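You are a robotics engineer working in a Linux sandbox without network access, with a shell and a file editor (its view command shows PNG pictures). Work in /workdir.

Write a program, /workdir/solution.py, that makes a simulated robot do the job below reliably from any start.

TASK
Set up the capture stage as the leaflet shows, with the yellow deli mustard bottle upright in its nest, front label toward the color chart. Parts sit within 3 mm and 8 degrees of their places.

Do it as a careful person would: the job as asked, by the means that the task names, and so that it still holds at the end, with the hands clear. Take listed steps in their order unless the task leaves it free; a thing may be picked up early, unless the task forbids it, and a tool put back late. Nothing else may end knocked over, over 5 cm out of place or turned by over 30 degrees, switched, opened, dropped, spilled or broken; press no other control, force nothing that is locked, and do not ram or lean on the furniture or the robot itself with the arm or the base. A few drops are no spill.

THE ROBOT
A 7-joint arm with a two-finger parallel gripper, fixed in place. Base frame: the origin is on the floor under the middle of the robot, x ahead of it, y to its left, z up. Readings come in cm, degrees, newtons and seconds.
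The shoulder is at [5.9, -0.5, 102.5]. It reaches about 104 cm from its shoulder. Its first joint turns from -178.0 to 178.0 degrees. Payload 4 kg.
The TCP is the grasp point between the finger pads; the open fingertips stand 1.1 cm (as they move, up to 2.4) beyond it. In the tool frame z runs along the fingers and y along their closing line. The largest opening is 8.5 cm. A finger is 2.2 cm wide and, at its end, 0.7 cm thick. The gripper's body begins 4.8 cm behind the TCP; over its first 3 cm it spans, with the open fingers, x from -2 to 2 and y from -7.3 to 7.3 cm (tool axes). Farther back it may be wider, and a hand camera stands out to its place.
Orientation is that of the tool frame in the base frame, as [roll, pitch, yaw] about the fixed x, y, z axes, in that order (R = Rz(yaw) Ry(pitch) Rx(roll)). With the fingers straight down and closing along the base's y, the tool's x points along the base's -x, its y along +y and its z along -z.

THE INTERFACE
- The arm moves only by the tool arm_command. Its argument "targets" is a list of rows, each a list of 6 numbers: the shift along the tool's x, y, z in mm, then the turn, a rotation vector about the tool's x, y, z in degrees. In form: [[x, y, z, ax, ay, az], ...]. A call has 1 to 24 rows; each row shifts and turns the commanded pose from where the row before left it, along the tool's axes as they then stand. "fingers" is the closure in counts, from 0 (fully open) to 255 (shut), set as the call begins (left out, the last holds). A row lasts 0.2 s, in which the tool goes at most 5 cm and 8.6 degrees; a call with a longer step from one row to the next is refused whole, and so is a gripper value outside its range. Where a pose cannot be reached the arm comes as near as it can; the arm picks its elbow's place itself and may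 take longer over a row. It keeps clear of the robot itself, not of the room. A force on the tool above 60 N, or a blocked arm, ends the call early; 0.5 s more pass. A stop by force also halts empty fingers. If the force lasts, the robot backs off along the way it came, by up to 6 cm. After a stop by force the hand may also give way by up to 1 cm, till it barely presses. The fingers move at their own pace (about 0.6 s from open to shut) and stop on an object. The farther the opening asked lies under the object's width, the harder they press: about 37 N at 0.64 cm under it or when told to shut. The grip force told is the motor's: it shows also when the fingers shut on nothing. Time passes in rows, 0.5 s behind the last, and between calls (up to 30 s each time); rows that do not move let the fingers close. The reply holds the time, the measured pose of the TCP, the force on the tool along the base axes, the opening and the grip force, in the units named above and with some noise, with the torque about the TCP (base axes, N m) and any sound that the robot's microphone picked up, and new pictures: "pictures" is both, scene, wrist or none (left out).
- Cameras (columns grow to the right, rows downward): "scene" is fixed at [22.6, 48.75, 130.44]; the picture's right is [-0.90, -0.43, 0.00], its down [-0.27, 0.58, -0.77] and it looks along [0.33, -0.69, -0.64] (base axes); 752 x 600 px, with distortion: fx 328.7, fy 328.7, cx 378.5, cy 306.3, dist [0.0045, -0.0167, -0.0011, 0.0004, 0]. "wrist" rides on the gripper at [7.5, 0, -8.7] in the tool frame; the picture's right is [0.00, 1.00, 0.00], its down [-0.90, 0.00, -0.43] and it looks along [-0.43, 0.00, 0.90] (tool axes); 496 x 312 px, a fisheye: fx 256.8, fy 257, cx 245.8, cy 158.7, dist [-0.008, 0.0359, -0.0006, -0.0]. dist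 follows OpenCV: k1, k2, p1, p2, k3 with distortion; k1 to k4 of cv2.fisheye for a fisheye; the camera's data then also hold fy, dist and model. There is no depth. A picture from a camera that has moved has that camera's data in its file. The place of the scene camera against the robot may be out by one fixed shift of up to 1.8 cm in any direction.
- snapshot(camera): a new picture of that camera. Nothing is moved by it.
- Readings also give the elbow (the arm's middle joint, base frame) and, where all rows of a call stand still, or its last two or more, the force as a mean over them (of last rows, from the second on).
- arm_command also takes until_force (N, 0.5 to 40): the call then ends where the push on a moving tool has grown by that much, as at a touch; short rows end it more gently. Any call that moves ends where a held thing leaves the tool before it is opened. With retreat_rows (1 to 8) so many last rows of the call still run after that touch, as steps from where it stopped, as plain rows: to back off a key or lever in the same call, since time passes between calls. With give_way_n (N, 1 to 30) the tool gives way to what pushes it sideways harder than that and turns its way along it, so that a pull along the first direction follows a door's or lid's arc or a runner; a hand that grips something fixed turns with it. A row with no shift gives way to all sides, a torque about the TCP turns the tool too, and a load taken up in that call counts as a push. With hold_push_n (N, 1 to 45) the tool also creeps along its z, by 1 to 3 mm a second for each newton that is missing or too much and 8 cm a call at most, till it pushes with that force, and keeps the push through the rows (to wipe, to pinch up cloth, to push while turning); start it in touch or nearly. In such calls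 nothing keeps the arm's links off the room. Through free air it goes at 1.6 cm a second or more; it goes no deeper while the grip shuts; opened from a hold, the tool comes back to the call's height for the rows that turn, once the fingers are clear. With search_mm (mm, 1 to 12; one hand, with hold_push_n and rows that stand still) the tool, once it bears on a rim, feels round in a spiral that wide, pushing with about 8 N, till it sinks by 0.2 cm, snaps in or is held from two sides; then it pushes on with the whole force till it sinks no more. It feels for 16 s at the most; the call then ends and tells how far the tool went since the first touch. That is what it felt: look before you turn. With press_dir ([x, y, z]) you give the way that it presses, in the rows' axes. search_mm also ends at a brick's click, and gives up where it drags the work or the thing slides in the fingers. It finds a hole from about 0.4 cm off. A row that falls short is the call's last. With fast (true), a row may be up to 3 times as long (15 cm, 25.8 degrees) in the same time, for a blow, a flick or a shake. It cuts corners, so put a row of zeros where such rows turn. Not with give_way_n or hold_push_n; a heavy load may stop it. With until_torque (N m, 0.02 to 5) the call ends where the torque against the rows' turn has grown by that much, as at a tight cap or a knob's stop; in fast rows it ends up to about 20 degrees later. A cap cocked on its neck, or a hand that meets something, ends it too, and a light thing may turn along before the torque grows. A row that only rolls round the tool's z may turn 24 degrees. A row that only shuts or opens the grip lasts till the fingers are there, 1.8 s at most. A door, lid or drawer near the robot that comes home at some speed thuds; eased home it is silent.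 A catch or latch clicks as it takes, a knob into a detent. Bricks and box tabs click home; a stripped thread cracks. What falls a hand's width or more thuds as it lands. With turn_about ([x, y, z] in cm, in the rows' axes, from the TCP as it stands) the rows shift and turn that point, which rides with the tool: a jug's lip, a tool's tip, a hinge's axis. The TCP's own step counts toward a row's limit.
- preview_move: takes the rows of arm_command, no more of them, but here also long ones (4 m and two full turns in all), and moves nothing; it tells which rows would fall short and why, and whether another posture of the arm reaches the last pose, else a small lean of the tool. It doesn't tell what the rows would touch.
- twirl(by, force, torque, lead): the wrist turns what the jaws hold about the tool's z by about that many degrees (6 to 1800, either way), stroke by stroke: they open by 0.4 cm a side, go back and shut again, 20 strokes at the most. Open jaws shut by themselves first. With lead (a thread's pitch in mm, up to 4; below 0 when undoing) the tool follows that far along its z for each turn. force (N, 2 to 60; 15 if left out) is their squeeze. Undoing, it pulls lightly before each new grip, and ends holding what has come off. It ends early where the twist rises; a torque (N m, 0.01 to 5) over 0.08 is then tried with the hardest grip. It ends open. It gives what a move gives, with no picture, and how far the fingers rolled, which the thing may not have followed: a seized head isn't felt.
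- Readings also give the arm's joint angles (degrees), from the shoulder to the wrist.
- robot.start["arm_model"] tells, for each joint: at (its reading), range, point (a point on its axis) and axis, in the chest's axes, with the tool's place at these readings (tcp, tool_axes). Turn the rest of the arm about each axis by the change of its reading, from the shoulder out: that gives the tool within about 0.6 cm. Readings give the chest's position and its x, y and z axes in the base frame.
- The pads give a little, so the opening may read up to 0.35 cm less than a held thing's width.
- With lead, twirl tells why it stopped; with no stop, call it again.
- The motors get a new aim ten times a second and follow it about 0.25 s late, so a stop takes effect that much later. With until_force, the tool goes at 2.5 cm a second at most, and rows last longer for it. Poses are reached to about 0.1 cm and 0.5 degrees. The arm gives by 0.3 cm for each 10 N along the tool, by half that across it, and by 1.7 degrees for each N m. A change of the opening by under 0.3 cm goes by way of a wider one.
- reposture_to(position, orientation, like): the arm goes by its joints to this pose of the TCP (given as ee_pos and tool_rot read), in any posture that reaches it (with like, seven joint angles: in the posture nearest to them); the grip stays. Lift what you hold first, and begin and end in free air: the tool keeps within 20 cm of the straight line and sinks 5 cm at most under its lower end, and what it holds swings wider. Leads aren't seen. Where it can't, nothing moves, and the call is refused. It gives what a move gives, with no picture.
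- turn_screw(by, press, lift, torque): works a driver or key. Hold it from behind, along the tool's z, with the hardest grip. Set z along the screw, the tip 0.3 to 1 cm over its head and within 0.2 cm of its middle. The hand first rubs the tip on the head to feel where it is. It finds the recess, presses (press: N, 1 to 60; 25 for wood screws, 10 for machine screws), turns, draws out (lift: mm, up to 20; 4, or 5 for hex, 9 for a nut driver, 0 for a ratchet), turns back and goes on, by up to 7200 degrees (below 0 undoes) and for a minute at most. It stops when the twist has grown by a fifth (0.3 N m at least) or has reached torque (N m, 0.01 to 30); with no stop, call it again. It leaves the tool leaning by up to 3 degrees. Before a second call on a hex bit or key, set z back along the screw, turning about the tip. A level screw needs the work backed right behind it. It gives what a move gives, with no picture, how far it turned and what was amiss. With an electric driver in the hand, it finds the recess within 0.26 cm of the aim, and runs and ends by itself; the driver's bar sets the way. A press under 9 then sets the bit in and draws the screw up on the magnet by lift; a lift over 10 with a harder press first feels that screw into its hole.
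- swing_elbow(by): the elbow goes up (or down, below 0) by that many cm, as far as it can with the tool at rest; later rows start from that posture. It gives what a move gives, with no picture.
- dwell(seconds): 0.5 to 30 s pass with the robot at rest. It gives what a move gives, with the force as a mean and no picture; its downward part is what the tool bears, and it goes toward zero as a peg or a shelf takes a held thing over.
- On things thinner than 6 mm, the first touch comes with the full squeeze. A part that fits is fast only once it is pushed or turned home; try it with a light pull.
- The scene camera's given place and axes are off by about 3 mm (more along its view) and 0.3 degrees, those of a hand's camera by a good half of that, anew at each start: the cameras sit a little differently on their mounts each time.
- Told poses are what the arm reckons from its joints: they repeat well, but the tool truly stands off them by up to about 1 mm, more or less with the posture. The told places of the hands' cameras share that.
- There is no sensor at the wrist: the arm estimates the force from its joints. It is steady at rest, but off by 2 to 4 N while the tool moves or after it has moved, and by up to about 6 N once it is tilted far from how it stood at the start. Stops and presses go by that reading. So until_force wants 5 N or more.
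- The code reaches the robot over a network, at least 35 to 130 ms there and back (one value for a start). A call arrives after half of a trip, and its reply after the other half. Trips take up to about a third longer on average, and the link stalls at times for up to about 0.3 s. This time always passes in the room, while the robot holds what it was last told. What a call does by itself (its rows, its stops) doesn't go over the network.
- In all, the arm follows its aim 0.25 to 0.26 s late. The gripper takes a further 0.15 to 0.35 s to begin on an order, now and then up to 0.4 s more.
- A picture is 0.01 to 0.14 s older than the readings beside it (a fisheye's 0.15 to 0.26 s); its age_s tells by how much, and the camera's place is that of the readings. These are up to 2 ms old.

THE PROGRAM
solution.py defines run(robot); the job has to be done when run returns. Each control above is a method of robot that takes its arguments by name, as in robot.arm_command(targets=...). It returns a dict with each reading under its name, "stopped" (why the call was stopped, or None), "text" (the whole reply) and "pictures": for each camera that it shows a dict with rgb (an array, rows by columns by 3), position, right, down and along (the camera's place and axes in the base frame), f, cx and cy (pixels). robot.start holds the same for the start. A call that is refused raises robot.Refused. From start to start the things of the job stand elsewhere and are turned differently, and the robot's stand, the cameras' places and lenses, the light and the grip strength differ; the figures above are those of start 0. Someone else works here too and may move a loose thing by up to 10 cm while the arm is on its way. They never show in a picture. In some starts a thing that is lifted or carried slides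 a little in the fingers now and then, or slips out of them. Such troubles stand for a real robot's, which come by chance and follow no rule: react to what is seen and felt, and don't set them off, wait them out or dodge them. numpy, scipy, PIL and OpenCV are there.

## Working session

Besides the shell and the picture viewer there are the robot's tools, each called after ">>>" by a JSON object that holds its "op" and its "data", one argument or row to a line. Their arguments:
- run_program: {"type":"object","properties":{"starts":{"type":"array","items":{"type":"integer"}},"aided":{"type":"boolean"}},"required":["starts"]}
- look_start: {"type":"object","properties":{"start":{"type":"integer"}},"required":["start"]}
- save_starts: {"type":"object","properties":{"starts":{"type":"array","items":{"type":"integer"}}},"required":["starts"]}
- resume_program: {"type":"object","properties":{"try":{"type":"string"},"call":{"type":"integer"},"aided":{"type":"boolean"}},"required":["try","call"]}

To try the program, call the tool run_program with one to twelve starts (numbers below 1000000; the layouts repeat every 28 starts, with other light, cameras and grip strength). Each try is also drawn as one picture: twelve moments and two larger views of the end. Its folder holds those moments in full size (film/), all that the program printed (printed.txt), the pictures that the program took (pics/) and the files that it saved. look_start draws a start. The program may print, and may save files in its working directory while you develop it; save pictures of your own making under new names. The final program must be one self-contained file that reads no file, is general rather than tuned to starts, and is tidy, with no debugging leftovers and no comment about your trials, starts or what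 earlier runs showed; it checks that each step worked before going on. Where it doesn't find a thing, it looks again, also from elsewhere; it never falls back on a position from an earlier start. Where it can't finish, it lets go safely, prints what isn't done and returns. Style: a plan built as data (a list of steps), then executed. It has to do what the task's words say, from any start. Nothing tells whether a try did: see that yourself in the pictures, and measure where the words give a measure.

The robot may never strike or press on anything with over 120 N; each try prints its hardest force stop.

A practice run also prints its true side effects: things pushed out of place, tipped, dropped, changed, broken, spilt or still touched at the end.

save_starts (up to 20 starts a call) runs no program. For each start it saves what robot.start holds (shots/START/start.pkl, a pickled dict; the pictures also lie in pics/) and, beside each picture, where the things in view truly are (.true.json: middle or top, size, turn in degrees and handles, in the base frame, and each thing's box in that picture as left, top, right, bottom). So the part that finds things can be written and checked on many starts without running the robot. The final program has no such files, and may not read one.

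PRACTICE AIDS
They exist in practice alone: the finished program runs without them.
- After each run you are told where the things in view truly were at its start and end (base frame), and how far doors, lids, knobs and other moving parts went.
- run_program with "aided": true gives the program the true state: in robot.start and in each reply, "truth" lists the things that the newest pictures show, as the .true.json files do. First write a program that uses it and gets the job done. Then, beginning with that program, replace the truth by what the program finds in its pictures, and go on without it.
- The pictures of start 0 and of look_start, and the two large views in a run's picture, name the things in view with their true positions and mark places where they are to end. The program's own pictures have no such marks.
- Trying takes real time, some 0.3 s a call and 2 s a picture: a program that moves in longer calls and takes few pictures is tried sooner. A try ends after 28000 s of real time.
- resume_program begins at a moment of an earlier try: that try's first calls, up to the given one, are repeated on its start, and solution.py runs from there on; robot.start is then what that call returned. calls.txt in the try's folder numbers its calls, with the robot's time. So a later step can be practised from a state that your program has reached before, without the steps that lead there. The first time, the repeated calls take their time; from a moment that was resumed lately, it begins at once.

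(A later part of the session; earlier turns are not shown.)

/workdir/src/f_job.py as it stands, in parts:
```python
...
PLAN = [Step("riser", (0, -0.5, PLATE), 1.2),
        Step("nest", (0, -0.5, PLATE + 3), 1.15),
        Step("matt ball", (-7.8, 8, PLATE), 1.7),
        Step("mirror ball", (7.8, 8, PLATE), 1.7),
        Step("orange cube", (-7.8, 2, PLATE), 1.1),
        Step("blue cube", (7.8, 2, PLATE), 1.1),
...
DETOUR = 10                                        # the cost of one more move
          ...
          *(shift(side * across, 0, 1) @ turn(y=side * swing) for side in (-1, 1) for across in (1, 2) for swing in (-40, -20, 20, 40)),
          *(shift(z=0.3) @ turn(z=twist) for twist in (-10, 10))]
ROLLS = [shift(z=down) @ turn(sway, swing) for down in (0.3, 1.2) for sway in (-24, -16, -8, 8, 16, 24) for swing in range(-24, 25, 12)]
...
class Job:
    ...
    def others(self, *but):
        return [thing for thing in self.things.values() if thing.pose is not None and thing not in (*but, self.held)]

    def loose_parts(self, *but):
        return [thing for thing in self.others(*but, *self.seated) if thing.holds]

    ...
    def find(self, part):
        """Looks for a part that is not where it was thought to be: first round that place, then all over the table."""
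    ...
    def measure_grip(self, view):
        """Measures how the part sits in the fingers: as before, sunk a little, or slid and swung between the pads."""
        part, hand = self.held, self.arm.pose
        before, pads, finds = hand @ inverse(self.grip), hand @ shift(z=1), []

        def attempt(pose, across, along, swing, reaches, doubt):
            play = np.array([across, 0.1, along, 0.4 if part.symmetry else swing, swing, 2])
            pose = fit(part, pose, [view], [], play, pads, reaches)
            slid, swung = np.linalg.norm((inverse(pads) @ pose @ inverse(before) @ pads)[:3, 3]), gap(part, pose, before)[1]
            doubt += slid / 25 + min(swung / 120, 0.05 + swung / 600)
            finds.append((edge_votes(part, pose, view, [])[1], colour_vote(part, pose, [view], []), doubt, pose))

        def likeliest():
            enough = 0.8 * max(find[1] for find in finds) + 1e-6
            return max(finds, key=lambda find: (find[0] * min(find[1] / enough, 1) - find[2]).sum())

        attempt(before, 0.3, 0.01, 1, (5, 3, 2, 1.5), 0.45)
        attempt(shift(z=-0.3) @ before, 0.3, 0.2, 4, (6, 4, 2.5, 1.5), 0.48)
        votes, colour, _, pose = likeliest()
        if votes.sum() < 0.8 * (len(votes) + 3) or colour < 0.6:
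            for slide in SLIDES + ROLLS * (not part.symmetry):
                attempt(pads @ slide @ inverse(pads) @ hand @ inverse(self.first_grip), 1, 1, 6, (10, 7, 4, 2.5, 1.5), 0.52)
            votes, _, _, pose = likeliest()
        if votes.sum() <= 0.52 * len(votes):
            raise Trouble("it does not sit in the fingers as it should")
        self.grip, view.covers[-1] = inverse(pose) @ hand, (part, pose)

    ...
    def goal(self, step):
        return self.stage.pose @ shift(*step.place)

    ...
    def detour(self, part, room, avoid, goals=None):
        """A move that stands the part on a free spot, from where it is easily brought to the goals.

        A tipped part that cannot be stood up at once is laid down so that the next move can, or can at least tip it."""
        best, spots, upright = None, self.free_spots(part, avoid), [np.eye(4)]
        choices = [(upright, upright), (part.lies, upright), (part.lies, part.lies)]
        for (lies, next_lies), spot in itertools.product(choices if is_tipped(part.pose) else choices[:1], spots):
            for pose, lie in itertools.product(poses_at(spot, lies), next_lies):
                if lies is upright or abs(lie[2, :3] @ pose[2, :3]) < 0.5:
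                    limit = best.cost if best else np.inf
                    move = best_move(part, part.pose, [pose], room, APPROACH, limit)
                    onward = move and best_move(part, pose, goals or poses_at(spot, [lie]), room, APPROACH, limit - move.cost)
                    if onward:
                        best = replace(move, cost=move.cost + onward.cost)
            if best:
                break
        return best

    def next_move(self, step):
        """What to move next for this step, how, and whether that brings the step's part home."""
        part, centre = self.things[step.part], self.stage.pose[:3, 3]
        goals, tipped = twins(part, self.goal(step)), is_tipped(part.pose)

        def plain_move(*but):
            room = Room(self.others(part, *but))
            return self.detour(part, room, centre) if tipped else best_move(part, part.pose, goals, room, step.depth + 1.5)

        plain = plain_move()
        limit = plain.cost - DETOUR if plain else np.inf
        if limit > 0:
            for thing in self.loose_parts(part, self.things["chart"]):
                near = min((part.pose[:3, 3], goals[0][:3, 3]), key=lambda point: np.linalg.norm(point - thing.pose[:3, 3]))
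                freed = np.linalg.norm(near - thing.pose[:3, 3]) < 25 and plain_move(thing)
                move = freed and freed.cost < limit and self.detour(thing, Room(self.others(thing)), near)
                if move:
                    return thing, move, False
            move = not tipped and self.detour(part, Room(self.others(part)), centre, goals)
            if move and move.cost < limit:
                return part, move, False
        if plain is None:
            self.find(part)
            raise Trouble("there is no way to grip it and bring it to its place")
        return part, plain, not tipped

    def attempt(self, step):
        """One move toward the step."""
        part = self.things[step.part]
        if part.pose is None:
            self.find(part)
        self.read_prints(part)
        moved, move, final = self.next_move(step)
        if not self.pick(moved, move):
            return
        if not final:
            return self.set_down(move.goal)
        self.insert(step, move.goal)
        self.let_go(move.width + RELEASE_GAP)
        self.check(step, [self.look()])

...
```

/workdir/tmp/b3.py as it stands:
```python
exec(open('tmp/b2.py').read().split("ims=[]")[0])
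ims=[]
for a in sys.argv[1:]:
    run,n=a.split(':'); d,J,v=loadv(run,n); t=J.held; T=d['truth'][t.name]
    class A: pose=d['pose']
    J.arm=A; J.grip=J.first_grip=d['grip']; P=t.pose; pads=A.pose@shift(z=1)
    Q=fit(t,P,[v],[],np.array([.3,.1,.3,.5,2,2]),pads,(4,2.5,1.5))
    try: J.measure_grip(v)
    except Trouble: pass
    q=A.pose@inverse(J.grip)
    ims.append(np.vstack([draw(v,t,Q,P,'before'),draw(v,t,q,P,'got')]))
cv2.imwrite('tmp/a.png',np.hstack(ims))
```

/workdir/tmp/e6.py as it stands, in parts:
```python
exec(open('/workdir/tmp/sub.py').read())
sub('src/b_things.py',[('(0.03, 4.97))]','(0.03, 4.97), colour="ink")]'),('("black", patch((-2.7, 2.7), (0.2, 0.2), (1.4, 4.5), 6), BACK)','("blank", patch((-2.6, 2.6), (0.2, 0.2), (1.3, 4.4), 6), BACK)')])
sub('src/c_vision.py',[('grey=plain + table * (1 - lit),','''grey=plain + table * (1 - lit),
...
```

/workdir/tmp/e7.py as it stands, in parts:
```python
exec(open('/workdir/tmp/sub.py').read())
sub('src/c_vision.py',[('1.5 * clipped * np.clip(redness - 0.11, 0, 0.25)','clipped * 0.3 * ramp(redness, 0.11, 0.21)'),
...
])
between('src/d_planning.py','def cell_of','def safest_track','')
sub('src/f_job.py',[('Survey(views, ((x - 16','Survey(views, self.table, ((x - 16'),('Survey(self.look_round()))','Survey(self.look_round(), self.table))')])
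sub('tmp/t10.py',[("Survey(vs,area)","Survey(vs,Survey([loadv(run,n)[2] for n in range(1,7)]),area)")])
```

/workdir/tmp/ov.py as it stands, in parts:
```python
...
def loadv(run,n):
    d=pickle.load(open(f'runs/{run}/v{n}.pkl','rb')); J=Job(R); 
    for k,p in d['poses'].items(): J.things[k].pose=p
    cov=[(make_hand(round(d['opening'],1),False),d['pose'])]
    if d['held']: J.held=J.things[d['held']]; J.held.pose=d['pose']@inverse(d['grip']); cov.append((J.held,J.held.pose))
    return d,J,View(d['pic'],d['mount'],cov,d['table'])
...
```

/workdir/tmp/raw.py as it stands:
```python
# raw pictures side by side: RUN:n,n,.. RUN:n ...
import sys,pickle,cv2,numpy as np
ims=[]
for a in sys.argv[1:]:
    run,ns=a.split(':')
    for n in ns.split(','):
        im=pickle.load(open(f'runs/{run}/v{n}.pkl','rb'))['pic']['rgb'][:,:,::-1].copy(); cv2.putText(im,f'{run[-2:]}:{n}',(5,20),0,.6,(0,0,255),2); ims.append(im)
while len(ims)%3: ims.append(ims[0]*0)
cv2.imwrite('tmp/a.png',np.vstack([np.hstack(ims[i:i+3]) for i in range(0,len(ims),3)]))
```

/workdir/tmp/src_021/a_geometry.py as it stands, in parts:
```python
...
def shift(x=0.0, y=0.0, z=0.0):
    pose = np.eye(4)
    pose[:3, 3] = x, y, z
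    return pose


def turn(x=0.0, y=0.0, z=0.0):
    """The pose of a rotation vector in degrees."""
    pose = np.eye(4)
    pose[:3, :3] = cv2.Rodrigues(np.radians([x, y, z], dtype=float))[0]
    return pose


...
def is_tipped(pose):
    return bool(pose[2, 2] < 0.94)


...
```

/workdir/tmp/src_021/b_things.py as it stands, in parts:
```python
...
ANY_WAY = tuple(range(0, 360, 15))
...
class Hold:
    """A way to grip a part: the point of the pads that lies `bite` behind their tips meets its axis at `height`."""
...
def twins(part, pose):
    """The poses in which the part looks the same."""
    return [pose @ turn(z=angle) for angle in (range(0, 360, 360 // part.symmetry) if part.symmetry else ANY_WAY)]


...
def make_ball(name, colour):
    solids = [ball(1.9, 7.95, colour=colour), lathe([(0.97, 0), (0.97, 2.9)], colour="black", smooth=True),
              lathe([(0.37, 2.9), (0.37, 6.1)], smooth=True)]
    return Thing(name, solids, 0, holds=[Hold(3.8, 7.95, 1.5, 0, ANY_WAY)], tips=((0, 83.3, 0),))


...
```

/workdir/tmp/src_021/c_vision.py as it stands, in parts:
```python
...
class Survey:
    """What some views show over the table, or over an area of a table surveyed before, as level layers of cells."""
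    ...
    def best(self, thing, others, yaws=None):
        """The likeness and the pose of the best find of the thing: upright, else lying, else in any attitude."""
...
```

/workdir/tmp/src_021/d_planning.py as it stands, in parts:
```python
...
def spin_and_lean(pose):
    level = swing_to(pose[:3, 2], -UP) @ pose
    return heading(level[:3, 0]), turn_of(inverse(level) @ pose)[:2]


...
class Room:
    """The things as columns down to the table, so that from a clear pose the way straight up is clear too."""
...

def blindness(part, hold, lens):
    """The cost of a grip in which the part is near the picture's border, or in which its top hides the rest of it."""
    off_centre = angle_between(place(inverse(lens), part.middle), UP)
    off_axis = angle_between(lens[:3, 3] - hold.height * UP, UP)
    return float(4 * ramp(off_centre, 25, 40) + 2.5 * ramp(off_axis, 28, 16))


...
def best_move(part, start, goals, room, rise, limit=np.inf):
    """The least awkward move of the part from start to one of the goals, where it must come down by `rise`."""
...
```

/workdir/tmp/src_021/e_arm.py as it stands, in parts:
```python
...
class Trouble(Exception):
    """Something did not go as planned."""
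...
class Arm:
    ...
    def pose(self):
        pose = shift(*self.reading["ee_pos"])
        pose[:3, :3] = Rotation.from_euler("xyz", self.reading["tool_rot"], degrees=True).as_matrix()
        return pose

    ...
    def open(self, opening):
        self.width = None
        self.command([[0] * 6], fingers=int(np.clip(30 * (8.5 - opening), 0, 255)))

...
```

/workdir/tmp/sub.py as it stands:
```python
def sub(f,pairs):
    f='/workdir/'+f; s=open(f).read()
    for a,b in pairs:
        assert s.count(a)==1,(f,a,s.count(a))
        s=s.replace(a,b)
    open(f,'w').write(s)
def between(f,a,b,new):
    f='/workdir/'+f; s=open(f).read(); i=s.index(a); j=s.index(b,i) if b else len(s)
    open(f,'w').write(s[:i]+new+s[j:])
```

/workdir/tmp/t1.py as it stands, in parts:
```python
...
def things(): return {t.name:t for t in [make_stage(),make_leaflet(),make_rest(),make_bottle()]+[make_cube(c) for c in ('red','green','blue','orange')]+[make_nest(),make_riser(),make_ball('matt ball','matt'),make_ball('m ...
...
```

```bash
cd /workdir && awk -F'[[ ]' '$2>=72 && $2<=135' runs/021_start36/log.txt | cut -c1-200; echo; awk -F'[[ ]' '$2>=76 && $2<=100' runs/021_start13/log.txt | cut -c1-200
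```

```text
[74 150s c34] look 19 [ 63.23 -23.4   87.83] J [-25  50  -6  59   5  71 124] op 5.47
[74 150s c34] confirm matt ball True [ 63.27 -23.35  74.  ] like 0.91 lead 0.00 err [0.07 0.05 0.02] yaw 0.0 tilt 0.0/0
[76 153s c34]   feel True [ 0.08 -0.03  0.03] [ 0.15 -0.17 -0.2 ] F [0.2, 0.1, 2.1]
[77 154s c34]   feel True [-0.06 -0.03 -0.06] [ 0.12 -0.07 -0.2 ] F [2.1, 0.6, 2.3]
[79 157s c34]   closed 3.76 35.0
[81 159s c34] look 20 [ 63.22 -23.34  84.97] J [-25  52  -7  62   6  66 124] op 3.76
[81 159s c34]   grip True votes 0.91/92 in tool [0.05 0.03 3.84] err [0.04 0.12 0.03] yaw 0.0 tilt 0.3/0
[81 159s c34]   way 29 top 92.8 swing 58 strain 0.0 roll 127->131
[85 168s c34] look 21 [47.92 26.61 88.4 ] J [ 17  37 -24  90  17  57 117] op 3.76
[85 168s c36]   grip True votes 0.66/104 in tool [0.21 0.07 3.5 ] err [-0.17  0.15 -0.  ] yaw 0.0 tilt 2.3/0
[85 168s c36]   stage [55.4  18.53 73.99] -1.74
[87 172s c36] look 22 [47.91 26.73 86.49] J [ 19  38 -23  92  19  53 114] op 3.76
[87 172s c38]   grip True votes 0.59/104 in tool [0.18 0.06 3.5 ] err [-0.13  0.09 -0.02] yaw 0.0 tilt 0.3/2
[87 172s c38]   stage [55.41 18.54 73.99] -1.67
[89 175s c38]   feel True [ 0.06  0.02 -0.04] [ 0.29  0.23 -0.03] F [0.0, 1.0, 1.1]
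[90 177s c38] STOP stopped in row 5: the force on the tool changed by as much as was asked; the commanded pose now lies on the row's line, as far along as the tool got [47.94 26.73 85.65] [-0.2, 0.8, 
[90 177s c38]   feel False [0.03 0.04 1.99] [-0.28  0.09 -0.05] F [-0.2, 0.8, 1.0]
[92 179s c38] look 23 [47.82 26.71 86.45] J [ 19  38 -23  93  19  52 114] op 3.76
[92 179s c40] EXC in measure_grip Trouble('it does not sit in the fingers as it should') t: 178.8 | ee_pos: [47.82, 26.71, 86.45] | tool_rot: [179.8, 1.8, 163.1] | wrist_force: [0.8, 1.1, 0.2] | mean 
[92 179s c40] >> put_away 
[92 179s c40] >> set_down 
[92 179s c40]   way 22 top 92.5 swing -58 strain 0.0 roll 129->120
[95 188s c40] look 24 [ 49.94 -14.13  84.56] J [-22  34  -8 100   8  46 115] op 3.76
[95 188s c40]   grip True votes 0.92/102 in tool [0.08 0.02 3.51] err [0.04 0.06 0.05] yaw 0.0 tilt 1.0/1
[97 191s c40]   feel True [-0.03 -0.01  0.19] [ 0.09 -0.21 -0.18] F [0.7, 2.2, 3.5]
[101 196s c40] look 25 [ 50.01 -14.09  87.19] J [-24  32 -10  98   7  50 116] op 5.36
[101 196s c40] confirm matt ball True [ 50.03 -14.07  74.  ] like 0.91 lead 0.00 err [0.03 0.03 0.02] yaw 0.0 tilt 0.0/0
[101 196s c42] MOVE matt ball True cost 0.1 w 3.8 roll 123 spin 105->148 lean [ 0. -0.]->[0. 0.] [ 50.03 -14.07  74.  ] -> [47.85 26.76 75.39]
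[106 202s c42] look 26 [ 49.99 -14.07  87.77] J [-25  32 -10  98   7  51 117] op 5.36
[106 202s c42] confirm matt ball True [ 50.02 -14.08  74.  ] like 0.92 lead 0.00 err [0.02 0.02 0.02] yaw 0.0 tilt 0.0/0
[108 205s c42]   feel True [-0.07  0.03 -0.03] [-0.03  0.1   0.4 ] F [-0.3, 1.0, 2.3]
[109 206s c42]   feel True [0.05 0.02 0.09] [-0.   0.  -0.1] F [-1.6, 1.1, 2.3]
[111 209s c42]   closed 3.76 34.9
[113 211s c43] look 27 [ 50.01 -14.13  84.93] J [-24  34  -9  99   7  47 117] op 3.76
[113 211s c43]   grip True votes 0.92/90 in tool [-0.    0.    3.92] err [ 0.01 -0.03  0.01] yaw 0.0 tilt 0.3/0
[113 211s c43]   way 22 top 92.9 swing 43 strain 0.0 roll 123->116
[116 218s c43] look 28 [47.87 26.66 88.4 ] J [ 18  37 -23  90  16  57 102] op 3.76
[116 218s c45]   grip True votes 0.70/108 in tool [0.18 0.03 3.49] err [-0.17  0.19  0.01] yaw 0.0 tilt 2.1/0
[116 218s c45]   stage [55.4  18.53 73.98] -1.78
[118 222s c45] look 29 [47.89 26.79 86.53] J [ 20  37 -22  92  18  53 100] op 3.76
[118 222s c47]   grip True votes 0.69/105 in tool [0.14 0.01 3.49] err [-0.11  0.13 -0.06] yaw 0.0 tilt 0.4/2
[118 222s c47]   stage [55.41 18.52 73.98] -1.85
[120 226s c47]   feel True [ 0.   -0.   -0.05] [ 0.13  0.3  -0.31] F [1.4, -0.3, 2.4]
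[121 228s c47] STOP stopped in row 5: the force on the tool changed by as much as was asked; the commanded pose now lies on the row's line, as far along as the tool got [47.9  26.8  85.58] [-0.1, -0.1
[121 228s c47]   feel False [0.   0.06 1.94] [ 0.13  0.3  -0.31] F [-0.1, -0.1, 3.2]
[123 230s c47] look 30 [47.89 26.68 86.46] J [ 20  38 -21  92  19  53 100] op 3.76
[123 230s c49]   grip True votes 0.71/107 in tool [0.17 0.01 3.49] err [-0.14  0.11 -0.03] yaw 0.0 tilt 0.5/2
[123 230s c49]   stage [55.42 18.52 73.98] -1.85
[125 234s c49]   feel True [-0.07  0.01 -0.  ] [-0.02  0.29 -0.31] F [0.7, 0.2, 3.4]
[126 236s c49] STOP stopped in row 5: the force on the tool changed by as much as was asked; the commanded pose now lies on the row's line, as far along as the tool got [47.91 26.77 85.52] [0.4, 0.3, 
[126 236s c49]   feel False [-0.01  0.06  1.88] [-0.02  0.29 -0.31] F [0.4, 0.3, 2.3]
[128 237s c49] look 31 [47.88 26.62 86.55] J [ 20  38 -22  92  18  53 100] op 3.76
[128 237s c51]   grip True votes 0.73/108 in tool [0.14 0.   3.49] err [-0.04  0.05 -0.04] yaw 0.0 tilt 0.3/1
[128 237s c51]   stage [55.41 18.5  73.98] -1.90
[130 242s c51]   feel True [ 0.02 -0.03 -0.06] [-0.25  0.03  0.13] F [-0.1, -1.0, 3.5]
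[131 244s c51] STOP stopped in row 5: the force on the tool changed by as much as was asked; the commanded pose now lies on the row's line, as far along as the tool got [48.11 26.75 85.56] [0.8, -0.2,
[131 244s c51]   feel False [0.04 0.02 1.92] [-0.17 -0.03  0.13] F [0.8, -0.2, 3.6]
[133 245s c51] look 32 [47.99 26.73 86.45] J [ 20  38 -22  92  19  53  99] op 3.76
[133 245s c53]   grip True votes 0.75/104 in tool [0.14 0.03 3.49] err [-0.02  0.16 -0.04] yaw 0.0 tilt 0.2/1
[133 245s c53]   stage [55.43 18.51 73.98] -1.97
[135 249s c53]   feel True [0.06 0.01 0.04] [-0.13  0.18  0.17] F [-0.7, 1.0, 1.5]

[76 143s c28]   feel True [-0.05 -0.02 -0.01] [-0.29 -0.08 -0.  ] F [1.4, 1.7, 0.0]
[78 145s c28]   closed 3.74 25.0
[80 148s c29] look 20 [69.59 -8.13 84.97] J [-5 55  5 55 -4 70 24] op 3.74
[80 148s c29]   grip True votes 0.89/87 in tool [0.03 0.04 3.88] err [ 0.03  0.02 -0.01] yaw 0.0 tilt 0.6/1
[80 148s c29]   way 28 top 88.5 swing 29 strain 2.0 roll 22->23
[84 156s c29] look 21 [50.31 15.54 88.52] J [20 31  1 96  0 53 24] op 3.74
[84 156s c29]   grip True votes 0.92/90 in tool [-0.01  0.08  3.88] err [ 0.09 -0.07  0.04] yaw 0.0 tilt 0.4/0
[84 156s c29]   stage [59.94  9.47 73.98] 13.62
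[86 158s c29] look 22 [50.43 15.47 86.9 ] J [20 33  1 97  1 50 24] op 3.74
[86 158s c29]   grip True votes 0.87/93 in tool [0.02 0.06 3.88] err [ 0.11 -0.02  0.02] yaw 0.0 tilt 0.2/0
[86 158s c29]   stage [59.97  9.46 73.98] 14.05
[88 161s c29]   feel True [ 0.02 -0.05 -0.  ] [ 0.27  0.01 -0.16] F [0.3, 0.9, 0.7]
[89 162s c29] STOP stopped in row 5: the force on the tool changed by as much as was asked; the commanded pose now lies on the row's line, as far along as the tool got [50.44 15.4  86.02] [0.5, 1.0, 1
[89 162s c29]   feel False [ 0.07 -0.03  1.99] [-0.01  0.15  0.14] F [0.5, 1.0, 1.9]
[91 164s c29] look 23 [50.34 15.42 86.81] J [20 33  1 97  1 50 24] op 3.74
[91 164s c29]   grip True votes 0.90/91 in tool [-0.    0.06  3.88] err [ 0.1  -0.    0.03] yaw 0.0 tilt 0.3/2
[91 164s c29]   stage [59.96  9.47 73.98] 13.64
[93 167s c29]   feel True [0.01 0.   0.01] [-0.1   0.22  0.08] F [0.8, 0.6, 0.2]
[94 168s c29] STOP stopped in row 5: the force on the tool changed by as much as was asked; the commanded pose now lies on the row's line, as far along as the tool got [50.48 15.56 86.01] [0.4, 0.0, 0
[94 168s c29]   feel False [0.06 0.04 1.98] [-0.17  0.29  0.08] F [0.4, 0.0, 0.7]
[96 170s c29] look 24 [50.34 15.51 86.86] J [20 33  1 97  0 50 23] op 3.74
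[96 170s c29]   grip True votes 0.88/89 in tool [-0.07  0.06  3.95] err [ 0.06 -0.02 -0.08] yaw 0.0 tilt 1.0/2
[96 170s c29]   stage [59.96  9.48 73.98] 13.61
[98 172s c29]   feel True [ 0.01 -0.01  0.06] [-0.04 -0.23  0.08] F [0.6, 0.1, 0.1]
[99 175s c29]   feel True [-0.08  0.1   0.1 ] [ 0.03 -0.16  0.08] F [-1.0, 0.2, 5.9]
```

```bash
cd /workdir && python3 tmp/b3.py 021_start36:20 021_start36:21 021_start36:22 021_start36:24 021_start36:28 021_start13:22; cp tmp/a.png tmp/b.png; python3 tmp/raw.py 021_start36:20,21,28; python3 -c "
import cv2,numpy as np
a,b=cv2.imread('tmp/b.png'),cv2.imread('tmp/a.png'); b=cv2.copyMakeBorder(b,0,0,0,a.shape[1]-b.shape[1],0)
cv2.imwrite('tmp/a.png',np.vstack([a,b]))"; sed -n '82,87p' runs/021_start36/calls.txt | cut -c1-900
```

```text
82 164.5 s arm_command
83 166.0 s arm_command
84 167.2 s arm_command
85 167.9 s arm_command
86 170.7 s arm_command
87 171.5 s arm_command
```

View /workdir/tmp/a.png

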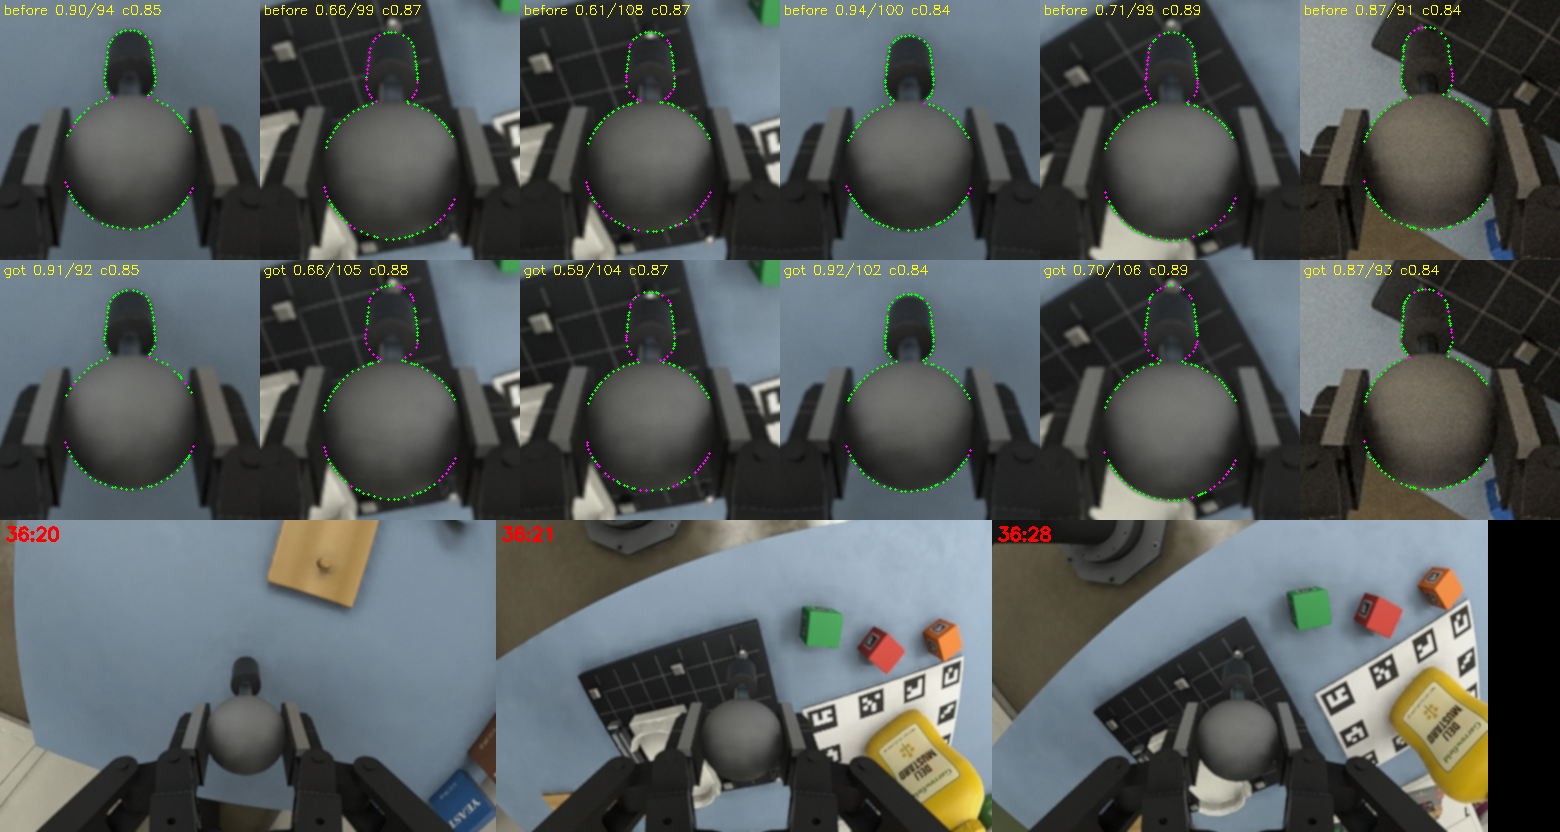

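```bash
cd /workdir && awk -F'[[ ]' '$2>=160 && $2<=250' runs/021_start29/log.txt | grep -v look | cut -c1-200; echo; awk -F'[[ ]' '$2>=140 && $2<=190' runs/021_start13/log.txt | grep -v " look " | cut -c1-200
```

```text
[164 281s c35] confirm blue cube True [42.5  47.22 74.  ] like 0.91 lead 1.00 err [-0.1  -0.08 -0.  ] yaw 0.1 tilt 0.0/0
[166 284s c35]   feel True [-0.07 -0.01 -0.08] [0.1 0.2 0. ] F [0.6, 1.9, 0.6]
[167 285s c35]   feel True [0.03 0.03 0.03] [0.16 0.12 0.  ] F [0.2, 1.7, -0.7]
[169 287s c35]   closed 4.25 43.7
[171 290s c35]   grip True votes 0.96/122 in tool [-0.09 -0.01  1.46] err [-0.15 -0.1  -0.03] yaw 0.1 tilt 0.2/0
[171 290s c35]   way 33 top 89.4 swing -91 strain 0.0 roll -14->-66
[175 300s c36]   grip True votes 0.74/126 in tool [0.25 0.07 1.03] err [ 0.06 -0.21  0.29] yaw -0.5 tilt 7.8/0
[175 300s c36]   stage [62.45 22.67 73.98] -97.32
[175 300s c36] EXC in grasp_at Trouble('it sits in the fingers so that it cannot be put there') t: 299.8 | ee_pos: [63.36, 14.42, 82.03] | tool_rot: [-179.7, 0.1, -52.4] | wrist_force: [0.6, 0.9, -0.7
[175 300s c36] >> put_away 
[175 300s c36] >> set_down 
[175 300s c37]   way 23 top 89.4 swing -13 strain 0.0 roll -66->-51
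[178 308s c37]   grip True votes 0.74/126 in tool [0.26 0.1  1.03] err [-0.06 -0.21  0.35] yaw -0.1 tilt 0.3/8
[180 312s c37] STOP stopped in row 6: the force on the tool changed by as much as was asked; the commanded pose now lies on the row's line, as far along as the tool got [ 52.03 -21.57  77.1 ] [-0.1, 0
[180 312s c37]   feel False [0.11 0.03 0.81] [ 0.03 -0.13 -0.29] F [-0.1, 0.2, 0.8]
[184 316s c37] confirm blue cube True [ 51.68 -21.73  74.  ] like 0.87 lead 1.00 err [-0.12  0.07 -0.  ] yaw -0.1 tilt 0.0/0
[184 316s c39] MOVE blue cube True cost 8.9 w 4.2 roll 127 spin 102->128 lean [-0. -0.]->[0. 0.] [ 51.68 -21.73  74.  ] -> [63.44 14.68 75.38]
[188 326s c39] confirm blue cube True [ 51.81 -21.82  74.  ] like 0.82 lead 0.99 err [ 0.01 -0.02 -0.  ] yaw -0.1 tilt 0.0/0
[190 329s c39]   feel True [ 0.01 -0.01  0.01] [-0.2  -0.04 -0.02] F [1.1, 0.8, 0.2]
[191 330s c39]   feel True [ 0.03 -0.03  0.02] [ 0.25  0.26 -0.02] F [1.6, -0.4, -1.3]
[193 332s c39]   closed 4.25 44.0
[195 335s c39]   grip True votes 0.95/124 in tool [-0.09 -0.02  1.45] err [-0.06 -0.09 -0.02] yaw -0.1 tilt 0.1/0
[195 335s c39]   way 22 top 89.4 swing 26 strain 0.0 roll 128->114
[196 337s c39] EXC in command Trouble('it slipped out of the grip') t: 337.2 | ee_pos: [51.96, -7.73, 78.36] | tool_rot: [-180.0, -0.3, 127.6] | wrist_force: [0.4, 0.7, 0.1] | torque: [-0.32, -0.1, -0
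[196 337s c39] >> lower_and_release 
[198 339s c39]   closed 0.0 35.8
[201 342s c39] >> find blue cube
[201 342s c39] >> inspect blue cube
[209 359s c41] confirm blue cube True [ 52.69 -15.61  74.  ] like 0.81 lead 0.55 err [-0.11 -0.01 -0.  ] yaw -0.2 tilt 0.0/0
[209 359s c41] confirm chart True [63.84 -0.71 74.9 ] like 0.83 lead 1.04 err [-0.06 -0.11 -0.  ] yaw 0.4 tilt 0.0/0
[223 385s c59] search chart True [63.83 -0.57 74.9 ] like 0.49 lead 0.00 err [-0.07  0.03 -0.  ] yaw 0.6 tilt 0.0/0
[223 385s c61] MOVE blue cube True cost 9.2 w 4.2 roll -25 spin -43->-52 lean [ 0. -0.]->[ 0. -0.] [ 52.69 -15.61  74.  ] -> [63.52 14.67 75.4 ]
[227 412s c61] confirm blue cube True [ 52.61 -15.54  74.  ] like 0.87 lead 1.00 err [-0.19  0.06 -0.  ] yaw -0.1 tilt 0.0/0
[229 415s c61]   feel True [-0.05 -0.   -0.07] [-0.08  0.21 -0.27] F [-0.1, 0.8, 0.8]
[230 416s c61]   feel True [ 0.01 -0.    0.07] [-0.2  -0.5  -0.27] F [1.3, 0.1, -0.5]
[232 418s c61]   closed 4.25 43.8
[234 421s c61]   grip True votes 0.90/121 in tool [-0.03  0.08  1.52] err [-0.18  0.05 -0.05] yaw 0.0 tilt 0.6/0
[234 421s c61]   way 20 top 89.3 swing -9 strain 0.0 roll -25->-67
[237 428s c61]   grip True votes 0.94/122 in tool [-0.01  0.07  1.52] err [-0.15  0.05  0.06] yaw -0.3 tilt 0.5/1
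[237 428s c61]   stage [62.46 22.7  74.  ] -97.40
[239 430s c61]   grip True votes 0.93/126 in tool [-0.    0.12  1.52] err [-0.2   0.06 -0.02] yaw -0.3 tilt 0.3/1
[239 430s c61]   stage [62.41 22.68 74.  ] -97.37
[241 432s c61]   feel True [ 0.01 -0.06 -0.01] [0.16 0.08 0.1 ] F [0.7, 1.4, 1.4]
[242 434s c61]   feel True [0.07 0.01 0.2 ] [0.08 0.02 0.1 ] F [-1.3, 1.4, 4.5]
[246 439s c61] SITS blue cube True [0.12 0.63] like 0.89 err [-0.2  -0.01 -0.  ] yaw -0.4 tilt 0.0/0
[246 439s c62] MOVE green cube True cost 0.4 w 3.0 roll 93 spin 144->83 lean [-0.  5.]->[0. 5.] [44.38 54.45 74.  ] -> [53.68 15.95 75.4 ]

[143 245s c37] confirm orange cube True [76.78 37.37 74.  ] like 0.73 lead 0.90 err [-0.12 -0.03 -0.  ] yaw 1.8 tilt 0.0/0
[143 245s c37] EXC in next_move Trouble('there is no way to grip it and bring it to its place') t: 244.7 | ee_pos: [67.17, 48.86, 86.8] | tool_rot: [179.9, -40.0, 0.3] | wrist_force: [0.5, 0.3, -1.5] 
[143 245s c39] >> find orange cube
[143 245s c39] >> inspect orange cube
[155 271s c41] confirm orange cube True [76.7 37.4 74. ] like 0.73 lead 0.76 err [-0.2  0.  -0. ] yaw 0.5 tilt 0.0/0
[155 271s c41] EXC in next_move Trouble('there is no way to grip it and bring it to its place') t: 270.7 | ee_pos: [67.22, 48.79, 86.8] | tool_rot: [179.9, -39.9, 0.2] | wrist_force: [0.3, -0.8, 0.2] 
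[155 271s c41] >> look_again 
[169 296s c49] MOVE orange cube False cost 34.4 w 3.0 roll 96 spin 90->120 lean [ 0. 47.]->[-0. 47.] [76.7 37.4 74. ] -> [46. 46. 74.]
[173 311s c49] confirm orange cube True [76.93 37.25 74.  ] like 0.81 lead 0.75 err [ 0.03 -0.15  0.  ] yaw -1.0 tilt 0.0/0
[175 314s c49]   feel True [-0.04 -0.01 -0.12] [0.11 0.27 0.1 ] F [3.6, 1.9, -0.6]
[176 315s c49]   feel True [-0.01 -0.01  0.08] [-0.2  -0.2   0.08] F [1.6, 2.0, 0.6]
[178 318s c49]   closed 2.99 24.9
[180 320s c49]   grip True votes 0.99/70 in tool [0.1  0.07 3.35] err [ 0.03 -0.16  0.05] yaw -0.0 tilt 0.2/0
[180 320s c49] >> set_down 
[180 320s c49]   way 18 top 96.3 swing 31 strain 2.1 roll 95->130
[184 328s c49]   grip True votes 0.99/68 in tool [0.09 0.09 3.35] err [ 0.15 -0.03  0.09] yaw 0.0 tilt 0.4/0
[186 331s c49]   feel True [0.06 0.09 0.24] [ 0.23 -0.   -0.32] F [2.7, 2.3, 1.5]
[190 336s c49] confirm orange cube True [46.02 46.07 74.  ] like 0.81 lead 0.79 err [ 0.12 -0.03  0.  ] yaw -0.3 tilt 0.0/0
```

```bash
cd /workdir && grep -E "^\[(171|175|178) .*look" runs/021_start29/log.txt | cut -c1-60; grep -n -B2 -A32 "MOVE red cube" runs/021_start35/log.txt | grep -v " look " | cut -c1-170 | head -40; N=$(grep -E "^\[171 .*look" runs/021_start29/log.txt | awk '{print $5}'); python3 tmp/b3.py 021_start29:$N 021_start29:$((N+1)) 021_start29:$((N+2)); python3 -c "
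import cv2
a=cv2.imread('tmp/a.png'); cv2.imwrite('tmp/a.png',cv2.resize(a,None,fx=1.7,fy=1.7,interpolation=cv2.INTER_CUBIC))"
```

```text
[171 290s c35] look 39 [42.53 47.24 79.13] J [ 46  54 -13  7
[175 300s c35] look 40 [63.36 14.42 82.03] J [ 19  50   9  7
[178 308s c37] look 41 [ 51.86 -21.61  78.44] J [-15  42  11
177-[224 401s c57] SITS green cube True [0.08 0.26] like 0.96 err [-0.03 -0.1  -0.  ] yaw -0.3 tilt 0.0/0
178:[224 401s c57] MOVE red cube True cost 0.6 w 3.0 roll 24 spin 54->90 lean [ 0. -5.]->[ 0. -5.] [54.24 24.48 74.  ] -> [57.65 14.8  75.4 ]
180-[230 409s c57] confirm red cube True [54.27 24.44 74.  ] like 0.89 lead 0.74 err [-0.03 -0.06  0.  ] yaw -0.0 tilt 0.0/0
181-[232 412s c57]   feel True [-0.05 -0.02 -0.02] [-0.08  0.06  0.14] F [-0.4, -0.7, 0.8]
182-[233 414s c57]   feel True [ 0.01  0.04 -0.04] [-0.08  0.06  0.14] F [-0.8, -0.1, 0.0]
183-[235 416s c57]   closed 3.0 38.2
185-[237 418s c58]   grip True votes 1.00/89 in tool [-0.07  0.01  1.44] err [-0.05 -0.11 -0.05] yaw 0.2 tilt 0.6/0
186-[237 418s c58]   way 7 top 84.2 swing 34 strain 0.0 roll 25->66
188-[240 422s c58]   grip True votes 1.00/95 in tool [-0.03 -0.02  1.38] err [-0.03 -0.14  0.04] yaw 0.1 tilt 1.0/1
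189-[240 422s c58]   stage [65.38  6.91 74.  ] -90.57
191-[242 424s c58]   grip True votes 0.98/89 in tool [-0.02 -0.01  1.38] err [ 0.02 -0.13  0.02] yaw 0.4 tilt 0.2/1
192-[242 424s c58]   stage [65.42  6.79 74.  ] -90.43
193-[244 427s c58]   feel True [-0.01  0.03  0.06] [-0.25 -0.05 -0.12] F [-0.8, -0.9, 1.9]
194-[245 428s c58] STOP stopped in row 5: the force on the tool changed by as much as was asked; the commanded pose now lies on the row's line, as far along as the tool g
195-[245 428s c58]   feel False [0.07 0.11 1.29] [-0.25 -0.05 -0.12] F [-0.6, -1.7, 1.5]
197-[247 430s c58]   grip True votes 1.00/91 in tool [0.03 0.   1.38] err [-0.01 -0.12  0.1 ] yaw 0.6 tilt 0.1/2
198-[247 430s c58]   stage [65.42  6.79 74.  ] -90.41
199-[249 432s c58]   feel True [0.04 0.04 0.03] [-0.05  0.07 -0.  ] F [-0.4, -1.7, 1.1]
200-[250 434s c58] STOP stopped in row 5: the force on the tool changed by as much as was asked; the commanded pose now lies on the row's line, as far along as the tool g
201-[250 434s c58]   feel False [0.09 0.09 1.31] [ 0.25 -0.13  0.12] F [0.1, 0.6, 0.6]
203-[252 436s c58]   grip True votes 1.00/94 in tool [ 0.03 -0.03  1.38] err [ 0.01 -0.12  0.05] yaw -0.2 tilt 0.2/1
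204-[252 436s c58]   stage [65.4   6.8  73.99] -90.45
205-[254 438s c58]   feel True [ 0.03 -0.01 -0.01] [-0.19  0.09 -0.14] F [-0.3, -0.8, 0.4]
206-[255 440s c58] STOP stopped in row 5: the force on the tool changed by as much as was asked; the commanded pose now lies on the row's line, as far along as the tool g
207-[255 440s c58]   feel False [0.06 0.   1.41] [-0.19 -0.01 -0.13] F [-1.4, -0.4, 0.5]
209-[257 442s c58]   grip True votes 1.00/92 in tool [-0.01 -0.01  1.38] err [-0.06 -0.06  0.07] yaw -0.3 tilt 0.4/1
210-[257 442s c59]   stage [65.42  6.8  73.99] -90.40
```

View /workdir/tmp/a.png

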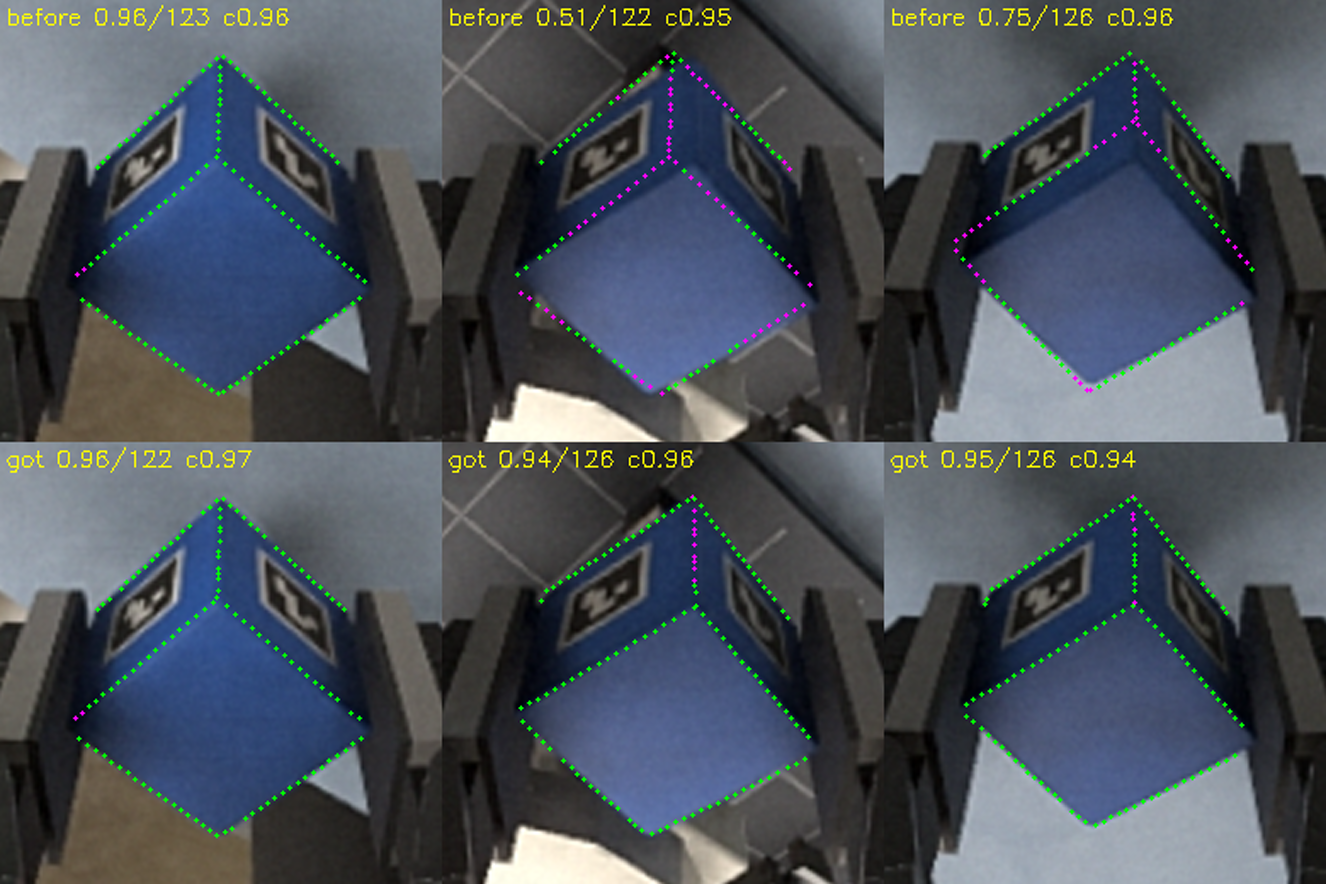

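```bash
cd /workdir && python3 - <<'E'
exec(open('tmp/sub.py').read())
sub('src/b_things.py',[('Hold(3.8, 7.95, 1.5, 0, ANY_WAY)','Hold(3.8, 7.95, 1.85, 0, ANY_WAY)')])
sub('src/f_job.py',[('0.4 if part.symmetry else swing, swing, 2])','0.4 if part.symmetry else swing, swing, max(swing, 2)])'),
('*(shift(z=0.3) @ turn(z=twist) for twist in (-10, 10))]','*(shift(z=down) @ turn(z=twist) for down in (0, 0.5) for twist in (-16, -8, 8, 16))]'),
('''        attempt(before, 0.3, 0.01, 1, (5, 3, 2, 1.5), 0.45)
''','''        if self.grip is not self.first_grip:
            attempt(before, 0, 0, 0, (), 0.41)
        attempt(before, 0.3, 0.01, 1, (5, 3, 2, 1.5), 0.45)
''')])
between('src/f_job.py','    def next_move(self, step):','    def attempt(self, step):','''    def way_home(self, step, *without):
        """The first move that takes the step's part toward its place, were some things not there, and if it is the last."""
        part, centre = self.things[step.part], self.stage.pose[:3, 3]
        room, goals = Room(self.others(part, *without)), twins(part, self.goal(step))
        if is_tipped(part.pose):
            return self.detour(part, room, centre), False
        move = best_move(part, part.pose, goals, room, step.depth + 1.5)
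        detour = cost_of(move) > DETOUR and self.detour(part, room, centre, goals)
        if cost_of(detour) + DETOUR < cost_of(move):
            return replace(detour, cost=detour.cost + DETOUR), False
        return move, True

    def next_move(self, step):
        """What to move next for this step, how, and whether that brings the step's part home."""
        part = self.things[step.part]
        move, final = self.way_home(step)
        if cost_of(move) > DETOUR:
            ends = np.array([part.pose[:3, 3], self.goal(step)[:3, 3]])
            apart = {thing: np.linalg.norm(ends - thing.pose[:3, 3], axis=1) for thing in self.loose_parts(part)}
            near = sorted((thing for thing in apart if apart[thing].min() < 25), key=lambda thing: apart[thing].min())
            for thing, alone in [*((thing, True) for thing in near), *((thing, False) for thing in near if not move)]:
                if thing.name == "chart" and move:
                    continue
                if cost_of(self.way_home(step, *[thing] if alone else near)[0]) + DETOUR < cost_of(move):
                    aside = self.detour(thing, Room(self.others(thing)), ends[apart[thing].argmin()])
                    if aside:
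                        return thing, aside, False
        if not move:
            self.find(part)
            raise Trouble("there is no way to grip it and bring it to its place")
        return part, move, final

''')
sub('src/d_planning.py',[('def blindness(','''def cost_of(move):
    return move.cost if move else np.inf


def blindness(''')])
sub('src/f_job.py',[('limit = best.cost if best else np.inf','limit = cost_of(best)')])
E
cat > tmp/t29.py <<'E'
# next_move at logged looks: run:n:part
exec(open('tmp/ov.py').read().split("if __name__")[0])
np.set_printoptions(suppress=True,precision=1,linewidth=200)
for a in sys.argv[1:]:
    run,n,name=a.split(':'); d,J,v=loadv(run,n); J.held=None; J.seated={J.things[k] for k in d['seated']}; J.table=Survey([loadv(run,k)[2] for k in range(1,7)])
    for k,p in d['poses'].items(): J.things[k].pose=p
    J.find=lambda p: None
    step=[s for s in PLAN if s.part.startswith(name)][0]; t0=time.time()
    try: t,m,f=J.next_move(step); print(a,t.name,f,round(m.cost,1),m.width,spin_and_lean(t.pose@m.grip),m.goal[:3,3],f'{time.time()-t0:.1f}s')
    except Trouble as e: print(a,e,f'{time.time()-t0:.1f}s')
E
grep -E "^\[(143|169) .*look" runs/021_start13/log.txt | cut -c1-50; grep -B1 -E "MOVE (orange|blue|bottle)" runs/021_start37/log.txt runs/021_start35/log.txt runs/021_start32/log.txt | cut -c1-170
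```

```text
[143 245s c37] look 34 [67.17 48.86 86.8 ] J [ 64 
[169 296s c41] look 43 [ 45.87  27.6  107.04] J [ 
runs/021_start37/log.txt-[121 248s c54] SITS mirror ball True [0.07 0.  ] like 0.44 err [ 0.05 -0.02  0.01] yaw 0.0 tilt 0.0/0
runs/021_start37/log.txt:[121 248s c56] MOVE orange cube True cost 9.4 w 4.2 roll 65 spin 114->41 lean [-0. -0.]->[ 0. -0.] [41.09 40.3  74.  ] -> [55.76 29.4  75.39]
--
runs/021_start37/log.txt-[127 257s c56] confirm orange cube True [40.59 31.28 74.  ] like 0.78 lead 0.30 err [ 0.09  0.08 -0.  ] yaw 0.5 tilt 0.0/0
runs/021_start37/log.txt:[127 257s c67] MOVE orange cube True cost 13.2 w 4.2 roll -13 spin 26->41 lean [-0. -5.]->[ 0. -5.] [40.59 31.28 74.  ] -> [55.76 29.4  75.39]
--
runs/021_start37/log.txt-[151 300s c68] SITS orange cube True [0.12 0.36] like 0.83 err [-0.03 -0.08 -0.02] yaw -0.3 tilt 0.0/0
runs/021_start37/log.txt:[151 300s c73] MOVE blue cube True cost 12.8 w 3.0 roll 163 spin -130->-94 lean [  0. -40.]->[ -0. -40.] [56.98 65.55 74.  ] -> [54.49 13.77 75.3
--
runs/021_start37/log.txt-[228 426s c76] SITS red cube True [0.1  0.25] like 0.85 err [ 0.03 -0.12 -0.02] yaw -0.7 tilt 0.0/0
runs/021_start37/log.txt:[228 426s c76] MOVE bottle True cost 0.9 w 3.66 roll 94 spin 136->40 lean [ 0. -5.]->[ 0. -5.] [55.77 39.03 74.4 ] -> [52.66 21.7  79.98]
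--
runs/021_start35/log.txt-[119 236s c47] SITS mirror ball True [0.08 0.  ] like 0.58 err [-0.12 -0.11  0.02] yaw 0.0 tilt 0.0/0
runs/021_start35/log.txt:[119 236s c49] MOVE orange cube True cost 9.1 w 4.2 roll -2 spin 21->45 lean [-0. -0.]->[ 0. -0.] [63.36 24.57 74.  ] -> [67.39 14.73 75.4 ]
--
runs/021_start35/log.txt-[145 272s c50] SITS orange cube True [0.05 0.16] like 0.74 err [-0.02 -0.15 -0.  ] yaw -0.5 tilt 0.0/0
runs/021_start35/log.txt:[145 272s c51] MOVE blue cube True cost 7.2 w 3.0 roll -72 spin -84->-90 lean [ -0. -40.]->[ -0. -40.] [61.1 45.5 74. ] -> [67.25 -0.95 75.4 ]
--
runs/021_start35/log.txt-[264 451s c59] SITS red cube True [0.2  0.37] like 0.85 err [-0.03 -0.25 -0.01] yaw -0.4 tilt 0.0/0
runs/021_start35/log.txt:[264 451s c59] MOVE bottle False cost 6.0 w 3.66 roll 144 spin -176->180 lean [ -0. -32.]->[ -0. -32.] [77.46 31.67 74.4 ] -> [56. 54. 74.]
--
runs/021_start35/log.txt-[285 483s c60] confirm bottle True [56.05 54.04 74.  ] like 0.82 lead 0.80 err [-0.15 -0.06 -0.  ] yaw -0.4 tilt 0.0/0
runs/021_start35/log.txt:[285 483s c60] MOVE bottle True cost 3.2 w 3.66 roll -120 spin -89->90 lean [  0. -25.]->[  0. -25.] [56.05 54.04 74.  ] -> [64.92  6.8  79.99]
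--
runs/021_start32/log.txt-[116 241s c58] SITS mirror ball True [0.07 0.  ] like 0.53 err [0.06 0.01 0.  ] yaw 0.0 tilt 0.0/0
runs/021_start32/log.txt:[116 241s c61] MOVE bottle False cost 0.8 w 3.66 roll -128 spin -112->165 lean [  0. -18.]->[ -0. -18.] [67.66 32.38 74.4 ] -> [ 48. -38.  74.]
--
runs/021_start32/log.txt-[144 300s c62] straighten [24.6, -2.2, 0.6, 111.1, 9.7, 44.2, -19.5]
runs/021_start32/log.txt:[144 300s c63] MOVE orange cube True cost 8.3 w 3.0 roll 78 spin 180->90 lean [  0. -40.]->[  0. -40.] [54.29 57.2  74.  ] -> [61.06 20.81 75.39]
--
runs/021_start32/log.txt-[152 320s c65] confirm orange cube True [62.14 58.99 74.  ] like 0.68 lead 0.47 err [-0.06 -0.11  0.  ] yaw -0.2 tilt 0.0/0
runs/021_start32/log.txt:[152 320s c65] MOVE orange cube True cost 8.3 w 3.0 roll 97 spin -168->90 lean [ -0. -40.]->[  0. -40.] [62.14 58.99 74.  ] -> [61.06 20.81 75.39
--
runs/021_start32/log.txt-[176 358s c66] SITS orange cube True [0.12 0.09] like 0.73 err [ 0.03 -0.04 -0.01] yaw -0.0 tilt 0.0/0
runs/021_start32/log.txt:[176 358s c68] MOVE blue cube True cost 9.2 w 4.2 roll -10 spin 29->-45 lean [ 0. -0.]->[-0. -0.] [50.29 36.26 74.  ] -> [61.03  5.16 75.39]
--
runs/021_start32/log.txt-[250 474s c71] SITS red cube True [0.01 0.48] like 0.94 err [-0.07  0.09 -0.02] yaw 0.8 tilt 0.0/0
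runs/021_start32/log.txt:[250 474s c71] MOVE bottle True cost 0.0 w 3.66 roll 89 spin 47->105 lean [ 0. -0.]->[0. 0.] [ 47.95 -37.97  74.  ] -> [58.49 13.06 79.98]
```

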